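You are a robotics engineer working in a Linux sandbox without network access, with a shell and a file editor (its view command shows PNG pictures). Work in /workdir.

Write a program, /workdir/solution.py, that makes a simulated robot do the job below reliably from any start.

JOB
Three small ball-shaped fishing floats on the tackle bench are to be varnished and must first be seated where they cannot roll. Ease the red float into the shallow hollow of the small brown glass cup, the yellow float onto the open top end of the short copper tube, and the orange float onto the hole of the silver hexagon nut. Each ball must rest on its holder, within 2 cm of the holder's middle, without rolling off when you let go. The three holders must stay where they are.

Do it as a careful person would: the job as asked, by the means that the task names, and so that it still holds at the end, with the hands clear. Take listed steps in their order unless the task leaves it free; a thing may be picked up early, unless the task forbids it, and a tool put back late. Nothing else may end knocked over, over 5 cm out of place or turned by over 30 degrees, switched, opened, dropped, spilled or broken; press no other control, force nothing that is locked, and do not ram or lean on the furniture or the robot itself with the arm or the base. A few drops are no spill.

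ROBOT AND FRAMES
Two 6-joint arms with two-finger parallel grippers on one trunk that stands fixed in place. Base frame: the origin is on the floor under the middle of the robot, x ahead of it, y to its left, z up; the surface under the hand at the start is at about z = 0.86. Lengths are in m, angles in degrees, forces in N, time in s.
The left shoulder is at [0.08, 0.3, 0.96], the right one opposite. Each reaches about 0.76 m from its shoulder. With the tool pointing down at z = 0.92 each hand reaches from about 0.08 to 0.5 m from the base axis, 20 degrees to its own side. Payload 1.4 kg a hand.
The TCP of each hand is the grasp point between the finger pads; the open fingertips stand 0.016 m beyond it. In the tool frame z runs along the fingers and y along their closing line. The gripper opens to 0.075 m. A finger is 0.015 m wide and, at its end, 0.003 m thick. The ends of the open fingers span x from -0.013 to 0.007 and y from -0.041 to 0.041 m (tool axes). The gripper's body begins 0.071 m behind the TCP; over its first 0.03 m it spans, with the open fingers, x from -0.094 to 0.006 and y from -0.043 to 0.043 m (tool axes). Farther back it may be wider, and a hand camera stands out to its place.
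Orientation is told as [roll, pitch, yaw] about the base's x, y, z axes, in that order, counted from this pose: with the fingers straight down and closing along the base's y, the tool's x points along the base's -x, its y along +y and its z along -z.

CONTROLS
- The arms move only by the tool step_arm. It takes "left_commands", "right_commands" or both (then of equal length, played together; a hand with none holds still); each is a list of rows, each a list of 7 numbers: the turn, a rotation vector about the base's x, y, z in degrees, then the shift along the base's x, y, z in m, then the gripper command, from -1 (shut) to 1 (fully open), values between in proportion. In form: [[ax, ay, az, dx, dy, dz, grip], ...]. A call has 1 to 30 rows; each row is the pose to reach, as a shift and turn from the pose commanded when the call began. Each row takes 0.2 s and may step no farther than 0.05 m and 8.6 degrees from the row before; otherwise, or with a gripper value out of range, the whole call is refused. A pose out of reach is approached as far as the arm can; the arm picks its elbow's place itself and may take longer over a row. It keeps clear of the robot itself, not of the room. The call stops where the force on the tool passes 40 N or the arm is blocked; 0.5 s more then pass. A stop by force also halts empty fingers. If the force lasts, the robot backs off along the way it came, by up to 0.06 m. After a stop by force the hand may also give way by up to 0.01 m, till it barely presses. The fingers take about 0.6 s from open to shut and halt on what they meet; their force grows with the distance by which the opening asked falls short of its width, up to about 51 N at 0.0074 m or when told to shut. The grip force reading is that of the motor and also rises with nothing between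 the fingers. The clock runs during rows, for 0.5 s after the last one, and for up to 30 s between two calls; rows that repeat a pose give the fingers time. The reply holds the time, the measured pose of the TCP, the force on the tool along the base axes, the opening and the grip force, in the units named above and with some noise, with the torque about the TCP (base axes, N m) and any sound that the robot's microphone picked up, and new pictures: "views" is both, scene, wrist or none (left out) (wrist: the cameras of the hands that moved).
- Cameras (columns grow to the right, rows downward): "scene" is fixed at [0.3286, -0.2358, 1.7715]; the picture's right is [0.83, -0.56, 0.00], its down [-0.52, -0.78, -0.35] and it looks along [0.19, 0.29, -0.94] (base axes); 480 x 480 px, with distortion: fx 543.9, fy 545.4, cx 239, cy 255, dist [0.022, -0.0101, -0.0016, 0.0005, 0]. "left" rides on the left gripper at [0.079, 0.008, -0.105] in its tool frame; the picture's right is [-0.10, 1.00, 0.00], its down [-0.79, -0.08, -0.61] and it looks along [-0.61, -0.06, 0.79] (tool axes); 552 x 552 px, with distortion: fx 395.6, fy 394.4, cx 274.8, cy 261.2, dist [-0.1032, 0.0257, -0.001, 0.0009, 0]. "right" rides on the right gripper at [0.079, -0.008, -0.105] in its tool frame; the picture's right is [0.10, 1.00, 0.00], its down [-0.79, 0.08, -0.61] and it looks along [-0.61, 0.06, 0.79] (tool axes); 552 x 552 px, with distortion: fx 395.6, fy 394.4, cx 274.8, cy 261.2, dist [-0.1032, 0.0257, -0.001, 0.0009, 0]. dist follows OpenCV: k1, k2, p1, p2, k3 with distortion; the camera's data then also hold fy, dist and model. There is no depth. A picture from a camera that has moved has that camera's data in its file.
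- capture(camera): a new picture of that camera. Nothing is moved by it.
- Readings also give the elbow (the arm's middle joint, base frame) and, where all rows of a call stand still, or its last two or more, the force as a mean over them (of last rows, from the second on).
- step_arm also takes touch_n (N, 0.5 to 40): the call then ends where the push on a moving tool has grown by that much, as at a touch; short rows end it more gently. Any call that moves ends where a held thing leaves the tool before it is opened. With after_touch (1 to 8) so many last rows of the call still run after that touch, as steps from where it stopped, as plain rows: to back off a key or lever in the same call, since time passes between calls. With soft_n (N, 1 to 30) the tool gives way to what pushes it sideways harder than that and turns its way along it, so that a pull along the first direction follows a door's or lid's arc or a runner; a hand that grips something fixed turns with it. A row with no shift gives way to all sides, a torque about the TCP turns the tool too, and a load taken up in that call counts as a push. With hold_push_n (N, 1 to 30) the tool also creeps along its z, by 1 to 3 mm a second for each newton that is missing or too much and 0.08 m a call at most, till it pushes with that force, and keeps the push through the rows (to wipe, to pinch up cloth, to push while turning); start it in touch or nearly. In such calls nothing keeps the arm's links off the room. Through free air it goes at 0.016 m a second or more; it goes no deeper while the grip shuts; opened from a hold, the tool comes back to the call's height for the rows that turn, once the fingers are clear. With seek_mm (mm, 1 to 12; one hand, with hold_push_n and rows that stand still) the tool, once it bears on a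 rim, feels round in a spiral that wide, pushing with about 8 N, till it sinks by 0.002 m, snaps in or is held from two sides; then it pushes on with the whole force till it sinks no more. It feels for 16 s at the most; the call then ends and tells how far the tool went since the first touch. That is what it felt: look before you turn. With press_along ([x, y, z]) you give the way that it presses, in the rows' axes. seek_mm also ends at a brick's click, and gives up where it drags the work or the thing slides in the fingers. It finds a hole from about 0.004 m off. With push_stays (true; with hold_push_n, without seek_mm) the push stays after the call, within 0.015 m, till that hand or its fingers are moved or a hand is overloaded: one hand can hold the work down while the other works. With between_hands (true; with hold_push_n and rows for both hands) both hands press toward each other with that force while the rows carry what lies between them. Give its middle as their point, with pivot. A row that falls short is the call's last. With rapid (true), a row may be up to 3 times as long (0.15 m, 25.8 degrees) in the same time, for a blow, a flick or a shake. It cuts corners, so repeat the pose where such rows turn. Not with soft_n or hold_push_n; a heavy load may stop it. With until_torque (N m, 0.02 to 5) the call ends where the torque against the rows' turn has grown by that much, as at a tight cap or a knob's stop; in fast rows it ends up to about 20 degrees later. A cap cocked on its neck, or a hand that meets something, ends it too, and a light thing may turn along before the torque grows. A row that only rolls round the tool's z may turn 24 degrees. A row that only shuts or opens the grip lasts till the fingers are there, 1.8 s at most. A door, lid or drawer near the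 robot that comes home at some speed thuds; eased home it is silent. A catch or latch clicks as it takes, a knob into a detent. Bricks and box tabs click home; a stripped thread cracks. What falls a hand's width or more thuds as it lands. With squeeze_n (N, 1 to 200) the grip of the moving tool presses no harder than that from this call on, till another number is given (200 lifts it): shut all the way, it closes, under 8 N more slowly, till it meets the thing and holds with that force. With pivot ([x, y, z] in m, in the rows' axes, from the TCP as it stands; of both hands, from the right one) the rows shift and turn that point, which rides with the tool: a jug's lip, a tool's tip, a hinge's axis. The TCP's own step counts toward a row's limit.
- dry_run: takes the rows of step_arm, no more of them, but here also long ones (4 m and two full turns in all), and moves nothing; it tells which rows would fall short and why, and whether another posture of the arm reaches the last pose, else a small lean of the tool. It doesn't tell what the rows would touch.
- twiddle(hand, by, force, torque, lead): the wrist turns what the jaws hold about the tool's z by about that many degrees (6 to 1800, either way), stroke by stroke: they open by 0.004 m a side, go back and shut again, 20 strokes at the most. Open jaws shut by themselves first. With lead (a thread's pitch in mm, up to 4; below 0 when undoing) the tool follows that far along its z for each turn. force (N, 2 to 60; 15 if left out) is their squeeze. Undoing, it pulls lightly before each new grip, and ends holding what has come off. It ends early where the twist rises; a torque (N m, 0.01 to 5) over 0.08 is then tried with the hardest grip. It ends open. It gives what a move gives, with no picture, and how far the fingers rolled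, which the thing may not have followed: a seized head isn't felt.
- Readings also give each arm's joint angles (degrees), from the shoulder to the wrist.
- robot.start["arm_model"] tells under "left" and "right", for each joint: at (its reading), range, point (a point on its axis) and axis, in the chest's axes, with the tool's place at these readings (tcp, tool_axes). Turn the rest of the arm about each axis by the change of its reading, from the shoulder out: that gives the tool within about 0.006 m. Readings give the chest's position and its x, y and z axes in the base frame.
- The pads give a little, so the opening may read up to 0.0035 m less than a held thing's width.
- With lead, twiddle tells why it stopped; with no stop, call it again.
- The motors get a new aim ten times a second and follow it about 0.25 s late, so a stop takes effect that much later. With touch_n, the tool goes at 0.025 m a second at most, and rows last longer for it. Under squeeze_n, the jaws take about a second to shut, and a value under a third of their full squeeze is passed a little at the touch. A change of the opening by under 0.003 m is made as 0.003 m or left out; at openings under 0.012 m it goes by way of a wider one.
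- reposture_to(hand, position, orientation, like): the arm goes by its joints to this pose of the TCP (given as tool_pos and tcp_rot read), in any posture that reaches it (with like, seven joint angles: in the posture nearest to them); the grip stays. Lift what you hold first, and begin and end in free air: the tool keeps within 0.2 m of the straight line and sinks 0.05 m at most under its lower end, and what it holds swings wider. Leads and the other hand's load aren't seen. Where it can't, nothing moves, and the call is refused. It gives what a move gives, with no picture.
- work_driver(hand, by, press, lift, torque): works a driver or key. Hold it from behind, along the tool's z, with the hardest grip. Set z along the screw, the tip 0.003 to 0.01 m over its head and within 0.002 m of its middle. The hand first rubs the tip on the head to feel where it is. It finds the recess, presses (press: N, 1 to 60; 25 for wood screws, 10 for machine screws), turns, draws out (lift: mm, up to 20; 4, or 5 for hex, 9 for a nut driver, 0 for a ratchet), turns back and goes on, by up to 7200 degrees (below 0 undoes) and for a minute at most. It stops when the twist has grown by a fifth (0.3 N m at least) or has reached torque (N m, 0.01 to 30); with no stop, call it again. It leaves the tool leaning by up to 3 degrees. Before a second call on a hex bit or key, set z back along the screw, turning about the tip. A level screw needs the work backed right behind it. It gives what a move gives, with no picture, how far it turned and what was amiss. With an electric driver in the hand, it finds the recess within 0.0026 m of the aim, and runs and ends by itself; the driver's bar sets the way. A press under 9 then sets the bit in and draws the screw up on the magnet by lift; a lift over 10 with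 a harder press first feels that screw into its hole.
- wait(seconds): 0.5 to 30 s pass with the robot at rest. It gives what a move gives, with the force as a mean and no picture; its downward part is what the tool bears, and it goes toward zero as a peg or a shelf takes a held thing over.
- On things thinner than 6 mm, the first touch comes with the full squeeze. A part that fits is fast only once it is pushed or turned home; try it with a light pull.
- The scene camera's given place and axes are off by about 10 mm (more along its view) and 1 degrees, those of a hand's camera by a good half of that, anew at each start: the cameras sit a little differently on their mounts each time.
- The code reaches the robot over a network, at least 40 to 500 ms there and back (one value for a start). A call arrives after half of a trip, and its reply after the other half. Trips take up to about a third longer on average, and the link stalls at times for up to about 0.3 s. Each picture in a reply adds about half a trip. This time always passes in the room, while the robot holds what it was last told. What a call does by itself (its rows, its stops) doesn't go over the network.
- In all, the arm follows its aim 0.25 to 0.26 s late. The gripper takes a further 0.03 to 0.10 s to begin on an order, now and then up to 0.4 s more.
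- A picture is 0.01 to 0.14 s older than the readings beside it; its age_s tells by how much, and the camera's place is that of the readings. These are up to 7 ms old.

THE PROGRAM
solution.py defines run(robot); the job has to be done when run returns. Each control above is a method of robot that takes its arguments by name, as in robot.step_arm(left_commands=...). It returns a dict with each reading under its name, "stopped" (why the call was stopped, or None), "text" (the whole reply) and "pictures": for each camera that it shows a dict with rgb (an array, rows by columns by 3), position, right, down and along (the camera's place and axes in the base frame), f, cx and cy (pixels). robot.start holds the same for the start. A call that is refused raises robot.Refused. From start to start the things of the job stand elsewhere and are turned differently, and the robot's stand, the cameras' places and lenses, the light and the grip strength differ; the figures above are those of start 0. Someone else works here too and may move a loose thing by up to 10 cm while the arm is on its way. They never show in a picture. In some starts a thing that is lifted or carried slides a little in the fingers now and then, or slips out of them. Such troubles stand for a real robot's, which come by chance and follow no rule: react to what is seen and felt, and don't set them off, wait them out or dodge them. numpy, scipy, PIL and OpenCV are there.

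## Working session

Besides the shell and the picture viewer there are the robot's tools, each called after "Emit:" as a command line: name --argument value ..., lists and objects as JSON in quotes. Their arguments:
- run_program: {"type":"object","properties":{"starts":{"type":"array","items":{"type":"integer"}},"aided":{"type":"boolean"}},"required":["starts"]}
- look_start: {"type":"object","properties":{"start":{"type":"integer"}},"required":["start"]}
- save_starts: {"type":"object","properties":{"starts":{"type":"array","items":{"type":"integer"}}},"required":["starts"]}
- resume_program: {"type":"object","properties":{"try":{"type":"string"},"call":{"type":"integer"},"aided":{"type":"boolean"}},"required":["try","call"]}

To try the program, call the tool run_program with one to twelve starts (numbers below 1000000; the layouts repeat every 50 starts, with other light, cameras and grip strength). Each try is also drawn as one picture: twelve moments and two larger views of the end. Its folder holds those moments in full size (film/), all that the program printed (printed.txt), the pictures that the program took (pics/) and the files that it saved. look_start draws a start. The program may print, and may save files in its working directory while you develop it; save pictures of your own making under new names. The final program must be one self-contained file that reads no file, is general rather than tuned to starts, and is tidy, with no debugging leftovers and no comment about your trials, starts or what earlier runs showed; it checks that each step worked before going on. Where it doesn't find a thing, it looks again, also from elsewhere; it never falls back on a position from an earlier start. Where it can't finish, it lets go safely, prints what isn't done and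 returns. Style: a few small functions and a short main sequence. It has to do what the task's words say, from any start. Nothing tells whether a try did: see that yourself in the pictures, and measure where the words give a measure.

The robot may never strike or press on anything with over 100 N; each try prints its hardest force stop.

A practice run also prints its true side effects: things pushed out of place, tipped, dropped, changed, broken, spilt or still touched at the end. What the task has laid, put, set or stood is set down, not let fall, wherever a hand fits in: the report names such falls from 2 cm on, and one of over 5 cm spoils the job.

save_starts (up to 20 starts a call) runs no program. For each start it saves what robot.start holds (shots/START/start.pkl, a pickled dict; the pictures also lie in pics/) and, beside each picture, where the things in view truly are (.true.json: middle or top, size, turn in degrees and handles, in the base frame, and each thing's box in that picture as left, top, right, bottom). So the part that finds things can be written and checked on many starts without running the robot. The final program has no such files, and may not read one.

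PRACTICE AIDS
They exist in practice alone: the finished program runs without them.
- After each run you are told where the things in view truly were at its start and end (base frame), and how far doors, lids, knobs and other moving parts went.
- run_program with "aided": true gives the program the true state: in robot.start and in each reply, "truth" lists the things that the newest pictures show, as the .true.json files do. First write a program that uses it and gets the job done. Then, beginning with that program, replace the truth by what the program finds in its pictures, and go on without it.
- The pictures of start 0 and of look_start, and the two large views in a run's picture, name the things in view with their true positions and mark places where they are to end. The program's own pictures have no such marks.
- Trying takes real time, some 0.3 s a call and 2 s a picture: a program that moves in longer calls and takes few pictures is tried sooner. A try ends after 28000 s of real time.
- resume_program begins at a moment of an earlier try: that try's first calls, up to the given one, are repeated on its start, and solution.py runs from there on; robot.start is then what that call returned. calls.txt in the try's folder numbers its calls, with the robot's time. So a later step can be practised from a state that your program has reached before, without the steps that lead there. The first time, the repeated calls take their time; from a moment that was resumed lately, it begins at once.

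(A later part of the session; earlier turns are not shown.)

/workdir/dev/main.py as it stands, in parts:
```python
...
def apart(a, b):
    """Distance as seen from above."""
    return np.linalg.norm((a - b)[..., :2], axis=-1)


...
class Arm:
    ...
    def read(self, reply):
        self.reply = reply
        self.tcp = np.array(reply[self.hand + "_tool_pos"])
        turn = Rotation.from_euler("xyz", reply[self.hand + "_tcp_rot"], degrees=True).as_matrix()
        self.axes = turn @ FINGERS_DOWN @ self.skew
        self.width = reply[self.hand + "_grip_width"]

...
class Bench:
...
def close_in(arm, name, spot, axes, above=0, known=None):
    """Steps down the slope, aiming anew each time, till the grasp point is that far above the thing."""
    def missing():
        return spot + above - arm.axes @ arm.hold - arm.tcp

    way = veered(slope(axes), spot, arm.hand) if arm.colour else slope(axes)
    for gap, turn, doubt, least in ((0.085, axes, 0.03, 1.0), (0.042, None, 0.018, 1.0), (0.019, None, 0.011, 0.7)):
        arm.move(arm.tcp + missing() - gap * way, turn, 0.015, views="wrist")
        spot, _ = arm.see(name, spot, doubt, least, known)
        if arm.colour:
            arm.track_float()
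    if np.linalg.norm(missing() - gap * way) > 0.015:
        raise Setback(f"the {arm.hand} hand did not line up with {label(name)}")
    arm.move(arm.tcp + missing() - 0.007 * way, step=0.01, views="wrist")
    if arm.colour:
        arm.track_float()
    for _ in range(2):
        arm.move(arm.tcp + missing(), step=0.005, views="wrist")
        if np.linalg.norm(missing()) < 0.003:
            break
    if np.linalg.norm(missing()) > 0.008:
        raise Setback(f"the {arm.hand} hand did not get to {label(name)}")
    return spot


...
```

```bash
cd /workdir && cat dev/wrap.py && cat dev/p4.py && ls runs
```

```text
# ---- practice-only logging
import pickle, sys
_run = run
_LOG, _OUT = [], []
def _note(*a): _LOG[-1][1].setdefault('notes', []).append(a)
class _Proxy:
    def __init__(s, r): s.r = r; s.Refused = r.Refused; s.start = r.start; s.keep('start', r.start)
    def keep(s, tag, rep):
        d = {k: v for k, v in rep.items() if k not in ('pictures', 'arm_model')}
        d['pictures'] = {c: dict(p, rgb=cv2.imencode('.png', p['rgb'])[1]) for c, p in (rep.get('pictures') or {}).items()}
        _LOG.append((tag, d)); return rep
    def __getattr__(s, n):
        def call(**kw):
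            f = sys._getframe(1); names = []; loc = f.f_locals
            while f.f_code.co_name not in ('run',):
                if f.f_code.co_name not in ('worked', 'new', '<genexpr>', 'transfer', 'move'): names.append(f.f_code.co_name)
                f = f.f_back
            rep = s.keep('/'.join(names[::-1]), getattr(s.r, n)(**kw))
            h = 'left' if 'left_commands' in kw else 'right' if 'right_commands' in kw else None
            _LOG[-1][1]['hand'] = h
            if h:
                a = loc['self']; _LOG[-1][1]['state'] = dict(aim=np.array(loc['tcp']), hold=a.hold.copy(), skew=a.skew.copy(), mount=a.mount.copy(), colour=a.colour)
                _OUT.append('%d %s %s %s miss %s w%.3f F%s %s' % (len(_LOG) - 1, _LOG[-1][0], h[0], rep[h + '_tool_pos'], np.round((rep[h + '_tool_pos'] - loc['tcp']) * 1000, 1), rep[h + '_grip_width'], rep[h + '_wrist_force'], rep['stopped'] or ''))
            return rep
        return call
def _spy(owner, name, show):
    old = getattr(owner, name) if owner else globals()[name]
    def new(*a, **k):
        r = old(*a, **k); t = show(r, *a)
        if t: _OUT.append('    ' + t)
        return r
    if owner: setattr(owner, name, new)
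    else: globals()[name] = new
def _ang(R): return '(h%.0f l%.0f)' % (np.degrees(np.arctan2(R[1, 2], R[0, 2])), np.degrees(np.arccos(-R[2, 2]))) if R is not None else ''
def _loc(r, v, n, g, d, *a):
    _note('loc', n, r[0], r[1], v.eye.copy(), v.axes.copy(), np.array(g), d, r[2]); return 'locate %s %.2f moved %s' % (n, r[0], np.round((r[1] - g) * 1000, 1))
_spy(View, 'locate', _loc)
_spy(Bench, 'survey', lambda r, b: 'survey %s seated %s shift %s clutter %d' % ({n: p.round(3).tolist() for n, p in b.places.items()}, b.seated, b.shift.round(3), len(b.clutter)))
_spy(Arm, 'see', lambda r, a, n, *x: 'skew %s mount %s %s' % (Rotation.from_matrix(a.skew).as_rotvec(degrees=True).round(1), np.round(a.mount * 1000, 1), stem(r[1]).round(2) if n in HOLDER else ''))
_spy(Arm, 'track_float', lambda r, a: 'hold %s' % np.round(a.hold * 1000, 1))
_spy(None, 'best_transfer', lambda r, *a: 'plan %s cost %.1f %s %s %s' % (a[2], r[0], r[1] and r[1].hand, _ang(r[2]), _ang(r[3])))
_print = print
def print(*a):
    _OUT.append('>> ' + ' '.join(map(str, a)))
    if 'rests' not in str(a): _print(*a)
def run(robot):
    try: _run(_Proxy(robot))
    finally:
        pickle.dump(_LOG, open('log.pkl', 'wb')); open('out.txt', 'w').write('\n'.join(_OUT))
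# per placement: truth before/after release; and event list
import sys,glob,pickle,numpy as np
from scipy.spatial.transform import Rotation as R
np.set_printoptions(precision=1,suppress=True,linewidth=220,formatter={'float':lambda v:'%4.1f'%v})
H={'cup':('caster cup',.888),'tube':('copper coupler',.910),'nut':('hex nut',.886)}
A=[]; V='-v' in sys.argv
for pat in [a for a in sys.argv[1:] if a!='-v']:
  for f in sorted(glob.glob(f'/workdir/runs/{pat}/log.pkl')):
    L=pickle.load(open(f,'rb')); name=f.split('/')[-2][4:]; T0={}
    for tag,d in L:
        for t in d.get('truth',[]):
            if 'centre' in t: T0.setdefault(t['name'],np.array(t['centre']))
    for i,(tag,d) in enumerate(L):
        for t in d.get('truth',[]):
            if 'centre' in t: T0[t['name']]=np.array(t['centre'])
        if 'seat_float/let_go' in tag and 'still' not in L[i+1][0] and 'let_go' not in L[i+1][0]:
            h=d['hand']; k=max(j for j in range(i) if 'close_in' in L[j][0]); p=L[k][1]; tcp=np.array(p[h+'_tool_pos'])
            hol=min(H,key=lambda n:np.linalg.norm((T0[H[n][0]]-tcp)[:2])); c=T0[H[hol][0]].copy(); c[2]=H[hol][1]
            ax=R.from_euler('xyz',p[h+'_tcp_rot'],degrees=True).as_matrix()@np.diag([-1,1,-1.])
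            o=ax[:,2]*[1,1,0]; o/=np.linalg.norm(o); B=np.array([o,np.cross([0,0,1],o),[0,0,1]])
            def bob(d):
                t=min((t for t in d['truth'] if t['name']=='bobber'),key=lambda t:np.linalg.norm(np.array(t['centre'])-c)); return B@(np.array(t['centre'])-c)*1000,t['tilt']
            a,ta=bob(p); b,tb=bob(d); miss=B@(tcp-p['state']['aim'])*1000
            legs=sum('close_in' in L[j][0] for j in range(k-6,k+1))
            A.append(np.r_[a,miss,b])
            if V or np.hypot(*b[:2])>5 or abs(a[2])>3: print(name.ljust(8),i,h[0],hol.ljust(4),'lean %.0f'%np.degrees(np.arccos(-ax[2,2])),'legs',legs,'miss',miss,'held',a,'tilt',ta,'creep',B@(np.array(d[h+'_tool_pos'])-tcp)*1000,'end',b,tb)
A=np.array(A); print(len(A),'held|miss|end mean',A.mean(0),'sd',A.std(0))
002_start0
003_start0
004_start1
004_start2
004_start3
005_start13
005_start16
005_start8
006_start1
006_start11
006_start12
006_start17
006_start18
006_start19
006_start3
006_start4
006_start9
007_start50
007_start52
007_start55
007_start57
011_start0
012_start1
012_start12
012_start2
012_start3
012_start4
012_start5
012_start6
012_start7
013_start1
013_start3
```

```bash
cd /workdir && sed -n 758,770p dev/main.py; export OMP_NUM_THREADS=1 OPENBLAS_NUM_THREADS=1; python dev/p4.py '013_*' -v; cat runs/013_start1/out.txt | cut -c1-200 | sed -n 1,140p
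```

```text
        worked(transfer, arms, bench, colour, tried[colour])
        for arm in arms:
            withdraw(arm, bench)
    for colour, holder in HOLDER.items():
        print(f"The {colour} float {'rests' if colour in bench.seated else 'is NOT seated'} on the {holder}.")
start1   32 l cup  lean 36 legs 6 miss [ 3.0  1.3 -0.7] held [ 4.3  1.2  0.0] tilt 0 creep [-1.6 -0.6 -3.5] end [ 4.3  1.2  0.0] 0
start1   54 l tube lean 37 legs 5 miss [ 1.0  1.0 -0.3] held [ 2.9  2.1  1.0] tilt 2 creep [ 1.6 -0.1 -0.2] end [ 2.0  1.1  0.0] 0
start1   78 r nut  lean 38 legs 5 miss [ 1.3  1.2  1.7] held [ 0.4  0.9  0.0] tilt 1 creep [ 0.6 -0.3  0.2] end [ 0.4  0.9  0.0] 0
start3   25 r cup  lean 45 legs 6 miss [ 3.6 -0.2 -0.4] held [ 3.9 -0.6  0.0] tilt 0 creep [-1.7 -0.2 -3.6] end [ 3.9 -0.6  0.0] 0
start3   76 l tube lean 50 legs 5 miss [-1.3 -0.1 -2.7] held [-3.1 -0.5 -1.0] tilt 90 creep [-0.1 -0.7  0.9] end [-3.0  0.4 -1.0] 90
start3   99 r nut  lean 45 legs 5 miss [ 2.2 -0.3  1.8] held [ 1.0 -0.2  2.0] tilt 3 creep [-0.2 -0.8  0.3] end [ 1.0 -0.2  0.0] 0
6 held|miss|end mean [ 1.6  0.5  0.3  1.6  0.5 -0.1  1.4  0.4 -0.2] sd [ 2.5  1.0  0.9  1.6  0.7  1.5  2.4  0.7  0.4]
1 wake l [0.3033, 0.3004, 0.9726] miss [-1.2  0.6 -3.4] w0.075 F[0.2, -0.8, -2.8] 
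2 wake/park l [0.2877, 0.4295, 0.9882] miss [-2.3 -0.5 -1.8] w0.075 F[-0.7, -1.1, -1.5] 
3 wake r [0.3987, -0.3013, 0.9688] miss [-0.2 -1.  -6.7] w0.075 F[-0.2, -0.2, -1.3] 
4 wake/park r [0.2914, -0.4286, 0.9954] miss [1.4 1.4 5.4] w0.075 F[3.8, -1.8, 1.3] 
    survey {'red': [0.452, 0.131, 0.876], 'cup': [0.624, 0.099, 0.872], 'yellow': [0.522, 0.096, 0.876], 'tube': [0.667, 0.298, 0.894], 'orange': [0.483, -0.132, 0.876], 'nut': [0.575, -0.037, 0.87]} 
    plan red cost 0.1 left (h-23 l36) (h-20 l36)
6 stand_off l [0.3845, 0.1617, 0.9703] miss [2.8 0.6 7.8] w0.075 F[-0.5, 1.4, 1.6] 
    locate red 1.92 moved [-5.5 -6.6 -8.1]
    locate red 1.96 moved [-0.1  0.  -0.3]
    skew [-0.1 -2.7  0.1] mount [17.1 -5.  -4.4] [-0. -0.  1.]
    plan red cost 0.3 left (h-24 l40) (h-20 l40)
7 stand_off l [0.3757, 0.1573, 0.9536] miss [ 2.3 -0.4 -3.6] w0.075 F[2.9, -0.3, 0.8] 
    locate red 1.95 moved [ 1.  -0.5  0.3]
    locate red 1.97 moved [ 0.  -0.1  0. ]
    skew [-0.4 -1.5  0.4] mount [16.9 -5.4 -4.5] [-0. -0.  1.]
8 pick_up/close_in l [0.3938, 0.1491, 0.9449] miss [-0.6  0.4  5.7] w0.058 F[-0.4, 1.6, 2.4] 
    locate red 1.95 moved [-0.6 -1.  -0.1]
    locate red 1.96 moved [0.  0.1 0.1]
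    skew [-0.3 -1.8  0.3] mount [16.9 -5.4 -4.5] [-0. -0.  1.]
9 pick_up/close_in l [0.4198, 0.1363, 0.9064] miss [-0.3  0.6 -0.8] w0.058 F[-0.1, 0.9, 1.4] 
    locate red 0.38 moved [ 0.5 -1.7 -2.3]
>> Setback: the left hand's camera does not see the red float
10 withdraw/clear_away/rise l [0.422, 0.135, 0.938] miss [-0.9  0.1 -8.5] w0.058 F[3.6, -1.6, -1.6] 
11 withdraw/clear_away/park l [0.2916, 0.4261, 0.9951] miss [ 1.6 -3.9  5.1] w0.075 F[-2.9, -2.0, -1.1] 
    survey {'cup': [0.624, 0.099, 0.872], 'tube': [0.667, 0.298, 0.894], 'nut': [0.575, -0.037, 0.87], 'red': [0.377, 0.138, 0.876], 'yellow': [0.522, 0.096, 0.876], 'orange': [0.483, -0.132, 0.876]} 
    plan red cost 1.2 left (h-48 l40) (h-40 l40)
13 stand_off l [0.3182, 0.199, 0.9576] miss [-0.6  5.2  1.8] w0.075 F[-1.5, 1.1, 1.3] 
    locate red 1.79 moved [-3.  -5.   0.2]
    locate red 1.84 moved [-0.2 -0.   0. ]
    skew [-1.4 -0.7  1.2] mount [17.  -5.3 -4.6] [-0. -0.  1.]
    plan red cost 1.2 left (h-49 l38) (h-41 l38)
14 stand_off l [0.316, 0.1902, 0.9497] miss [-3.4  1.2 -4.4] w0.075 F[-3.2, 1.6, -1.7] 
    locate red 1.82 moved [ 0.6 -0.7  0.1]
    locate red 1.83 moved [-0.   0.1  0. ]
    skew [-1.5 -1.1  1.3] mount [17.1 -5.3 -4.7] [-0. -0.  1.]
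15 pick_up/close_in l [0.3323, 0.1718, 0.9373] miss [-0.8 -1.8 -0.8] w0.058 F[-2.7, 1.4, -0.9] 
    locate red 1.84 moved [-1.5  0.9  0.8]
    locate red 1.84 moved [-0.1  0.  -0. ]
    skew [-1.3 -1.   1.1] mount [17.1 -5.3 -4.7] [-0. -0.  1.]
16 pick_up/close_in l [0.3559, 0.1507, 0.9131] miss [ 5.7 -2.2  6.3] w0.058 F[0.1, 1.5, 1.3] 
    locate red 1.73 moved [-0.1 -1.   0.1]
    locate red 1.73 moved [-0.1 -0.1  0.1]
    skew [-1.1 -0.9  1. ] mount [17.1 -5.3 -4.7] [-0. -0.  1.]
17 pick_up/close_in l [0.3592, 0.1413, 0.8909] miss [-0.7  1.   1.1] w0.058 F[0.6, 0.5, 1.8] 
    locate red 1.64 moved [-0.7  1.   0.4]
    locate red 1.68 moved [-0.1 -0.1 -0.3]
    skew [-1.1 -2.2  1. ] mount [17.1 -5.3 -4.7] [-0. -0.  1.]
18 pick_up/close_in l [0.3634, 0.1355, 0.8792] miss [-1.2  0.6 -2.1] w0.058 F[-1.4, 0.6, 1.5] 
19 pick_up/close_in l [0.3639, 0.1332, 0.8727] miss [-3.8  1.8 -3.4] w0.058 F[-2.8, 3.5, 0.4] 
20 pick_up/close_in l [0.3704, 0.1294, 0.8768] miss [ 2.6 -2.   0.7] w0.058 F[-2.4, 2.1, 0.0] 
    locate red 1.58 moved [-0.6 -0.5  0.2]
    locate red 1.59 moved [-0. -0. -0.]
    skew [-1.1 -2.5  1. ] mount [17.1 -5.3 -4.7] [-0. -0.  1.]
21 pick_up/still l [0.3704, 0.1294, 0.8768] miss [0. 0. 0.] w0.058 F[-2.4, 2.6, 0.3] 
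22 pick_up/still/set_fingers l [0.3704, 0.1294, 0.8769] miss [0.  0.  0.1] w0.031 F[-2.7, 1.5, 0.7] 
23 pick_up/rise l [0.3777, 0.1253, 0.9403] miss [-0.9  0.4 -6.1] w0.031 F[0.5, 1.1, -1.7] 
24 seat_float/stand_off l [0.5587, 0.1348, 0.9793] miss [-0.4 -3.7 10.3] w0.031 F[-7.9, 2.1, -2.4] 
    locate cup 2.74 moved [3.8 6.  2.2]
    locate cup 2.76 moved [ 0.7 -0.5 -0.6]
    skew [-0.8 -2.1  0.8] mount [17.1 -5.3 -4.7] 
25 seat_float/close_in l [0.5748, 0.1317, 0.9524] miss [-2.6  0.5 -1.2] w0.030 F[-6.0, 1.5, -1.4] 
    locate cup 2.74 moved [-0.5 -0.8  0.6]
    locate cup 2.74 moved [-0.6  0.5  0.4]
    skew [-0.7 -2.2  0.7] mount [17.1 -5.3 -4.7] 
    locate red 1.65 moved [-0.  -0.1  0. ]
    hold [ 2.9 -0.1  6.4]
26 seat_float/close_in l [0.5995, 0.1147, 0.9228] miss [1.1 2.9 0. ] w0.030 F[-7.9, 2.1, -1.5] 
    locate cup 2.65 moved [-1.3 -3.5 -0.4]
    locate cup 2.67 moved [ 0.1 -0.   0.1]
    skew [-0.8 -2.   0.7] mount [17.1 -5.3 -4.7] 
    locate red 1.77 moved [-0.3 -0.3 -0.2]
    hold [ 3.  -0.5  6.5]
27 seat_float/close_in l [0.6103, 0.0989, 0.9059] miss [1.2 0.2 0.5] w0.030 F[-6.0, 2.0, -0.5] 
    locate cup 2.32 moved [-1.  -0.1  0.2]
    locate cup 2.33 moved [-0.  -0.   0.1]
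    skew [-0.8 -1.7  0.7] mount [17.1 -5.3 -4.7] 
    locate red 1.73 moved [ 0.4 -0.5 -0.1]
    hold [ 2.8 -0.6  6.7]
28 seat_float/close_in l [0.614, 0.0936, 0.8961] miss [ 0.1 -0.  -0.6] w0.030 F[-7.9, 3.2, -1.1] 
    locate red 1.75 moved [-0.1  0.9 -0.1]
    hold [3.1 0.1 6.6]
29 seat_float/close_in l [0.6204, 0.0902, 0.8927] miss [3.1 0.3 1.1] w0.030 F[-15.4, 4.6, -2.0] 
30 seat_float/close_in l [0.6203, 0.0889, 0.8909] miss [ 3.1 -1.  -0.7] w0.030 F[5.8, -0.8, 1.5] 
31 seat_float/let_go/still l [0.6203, 0.0889, 0.8909] miss [0. 0. 0.] w0.030 F[5.0, -1.1, 1.5] 
32 seat_float/let_go/still/set_fingers l [0.6187, 0.0895, 0.8874] miss [-1.6  0.6 -3.5] w0.052 F[5.1, -0.4, 1.2] 
33 withdraw/clear_away/rise l [0.6219, 0.0877, 0.9484] miss [ -0.9  -0.2 -10.5] w0.052 F[-7.5, 2.0, -3.8] 
34 withdraw/clear_away/park l [0.2906, 0.4269, 0.9985] miss [ 0.6 -3.1  8.5] w0.075 F[0.8, 0.6, -1.2] 
    survey {'cup': [0.624, 0.099, 0.872], 'tube': [0.667, 0.298, 0.894], 'nut': [0.575, -0.037, 0.87], 'red': [0.631, 0.097, 0.876], 'yellow': [0.522, 0.096, 0.876], 'orange': [0.483, -0.132, 0.876]} 
    plan yellow cost 0.3 left (h-25 l40) (h-1 l40)
36 stand_off l [0.4328, 0.1264, 0.9598] miss [-5.5  5.2  0.7] w0.075 F[-2.6, 1.5, -1.0] 
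    locate yellow 1.73 moved [6.1 4.5 0.4]
    locate yellow 1.75 moved [0.  0.1 0.1]
    skew [-0.8 -0.3  0.7] mount [17.1 -5.4 -4.6] [-0. -0.  1.]
    plan yellow cost 0.3 left (h-25 l40) (h-1 l40)
37 stand_off l [0.4426, 0.1241, 0.9603] miss [ 0.7 -1.6  3. ] w0.075 F[-1.4, 0.2, 0.6] 
    locate yellow 1.81 moved [ 0.9  1.9 -0.1]
    locate yellow 1.81 moved [-0.1 -0.1 -0.1]
    skew [-0.4 -0.4  0.4] mount [17.2 -5.  -4.5] [-0. -0.  1.]
38 pick_up/close_in l [0.4616, 0.1159, 0.9351] miss [-2.  -1.3 -2.4] w0.060 F[-3.7, 1.9, -1.2] 
    locate yellow 1.73 moved [ 0.8 -0.6  0.2]
    locate yellow 1.71 moved [-0.  -0.1  0.3]
    skew [-0.2  0.7  0.2] mount [17.2 -5.  -4.5] [-0. -0.  1.]
39 pick_up/close_in l [0.4897, 0.1047, 0.9058] miss [ 0.4 -0.   0.8] w0.057 F[-3.8, 0.6, -0.2] 
    locate yellow 1.70 moved [ 1.9 -2.2  1.3]
    locate yellow 1.72 moved [ 0.  -0.1  0.1]
    skew [-0.3  1.1  0.3] mount [17.2 -5.  -4.5] [-0. -0.  1.]
40 pick_up/close_in l [0.5053, 0.0974, 0.8899] miss [0.2 1.1 0.9] w0.057 F[-3.8, 1.3, -0.1] 
    locate yellow 1.56 moved [-0.2 -0.9  0.8]
    locate yellow 1.65 moved [-0.7  0.3 -0.3]
    skew [-0.4 -2.5  0.4] mount [17.2 -5.  -4.5] [-0. -0.  1.]
41 pick_up/close_in l [0.5127, 0.0926, 0.8817] miss [0.4 0.6 0.3] w0.057 F[-3.7, 1.5, -0.4] 
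42 pick_up/close_in l [0.5169, 0.0899, 0.8776] miss [ 0.4 -0.2  1.4] w0.057 F[-3.5, 2.1, 0.8] 
    locate yellow 1.67 moved [-3.1 -0.9  0.5]
    locate yellow 1.70 moved [-0.1 -0.  -0.1]
    skew [-0.4 -2.6  0.4] mount [17.2 -5.  -4.5] [-0. -0.  1.]
43 pick_up/still l [0.5169, 0.0899, 0.8776] miss [0. 0. 0.] w0.057 F[-4.5, 1.6, 1.2] 
44 pick_up/still/set_fingers l [0.5182, 0.0893, 0.8778] miss [ 1.3 -0.6  0.2] w0.030 F[-3.7, 1.6, -0.3] 
45 pick_up/rise l [0.5247, 0.0872, 0.9462] miss [  0.5   0.7 -13.2] w0.030 F[-0.1, 0.3, -1.9] 
46 pick_up/rise l [0.5256, 0.0866, 0.9609] miss [ 0.7 -0.5  1.1] w0.030 F[0.5, 0.6, -2.9] 
47 seat_float/stand_off l [0.5834, 0.2859, 1.0035] miss [ 0.2 -4.5 11.7] w0.030 F[-4.6, -0.8, -1.6] 
    locate tube 2.78 moved [-1.4  6.2  0.4]
    locate tube 2.78 moved [ 0.9 -0.  -0.6]
    skew [-0.4 -2.9  0.4] mount [17.2 -5.  -4.5] 
48 seat_float/close_in l [0.6069, 0.3118, 0.9779] miss [0.2 2.3 2.3] w0.030 F[-6.2, -0.8, -2.0] 
    locate tube 2.80 moved [-0.  -1.9 -0.1]
    locate tube 2.80 moved [ 0.1 -0.  -0.1]
    skew [-0.3 -2.6  0.4] mount [17.2 -5.  -4.5] 
    locate yellow 1.86 moved [-1.7  0.2  0. ]
    hold [4.7 0.1 5.6]
49 seat_float/close_in l [0.6335, 0.3021, 0.9413] miss [-2.5  1.9 -2. ] w0.030 F[-7.3, 0.6, -1.9] 
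    locate tube 2.80 moved [-1.7 -3.9  0.4]
    locate tube 2.83 moved [-0.   0.   0.1]
    skew [-0.2 -2.7  0.2] mount [17.2 -5.  -4.5] 
    locate yellow 1.81 moved [-0.6  0.1  0.1]
    hold [4.8 0.2 5.4]
50 seat_float/close_in l [0.6515, 0.2924, 0.9299] miss [1.5 0.1 3.1] w0.030 F[0.8, 1.3, 0.5] 
    locate tube 2.78 moved [-0.7 -0.3  0.2]
    locate tube 2.78 moved [-0.7  0.1  0.3]
    skew [-0.2 -2.3  0.2] mount [17.2 -5.  -4.5] 
    locate yellow 1.76 moved [-0.6 -0.2  0.2]
```

```bash
cd /workdir && python - <<'E'
s=open('dev/main.py').read()
old="""        if np.linalg.norm(missing()) < 0.003:
            break
"""
new="""        if missing()[2] > -0.0025 and apart(missing(), 0) < 0.0045:
            break
"""
assert old in s
open('dev/main.py','w').write(s.replace(old,new))
E
cat dev/main.py dev/wrap.py > solution.py; python -c "import ast;ast.parse(open('solution.py').read())"
```

```text
(no output)
```

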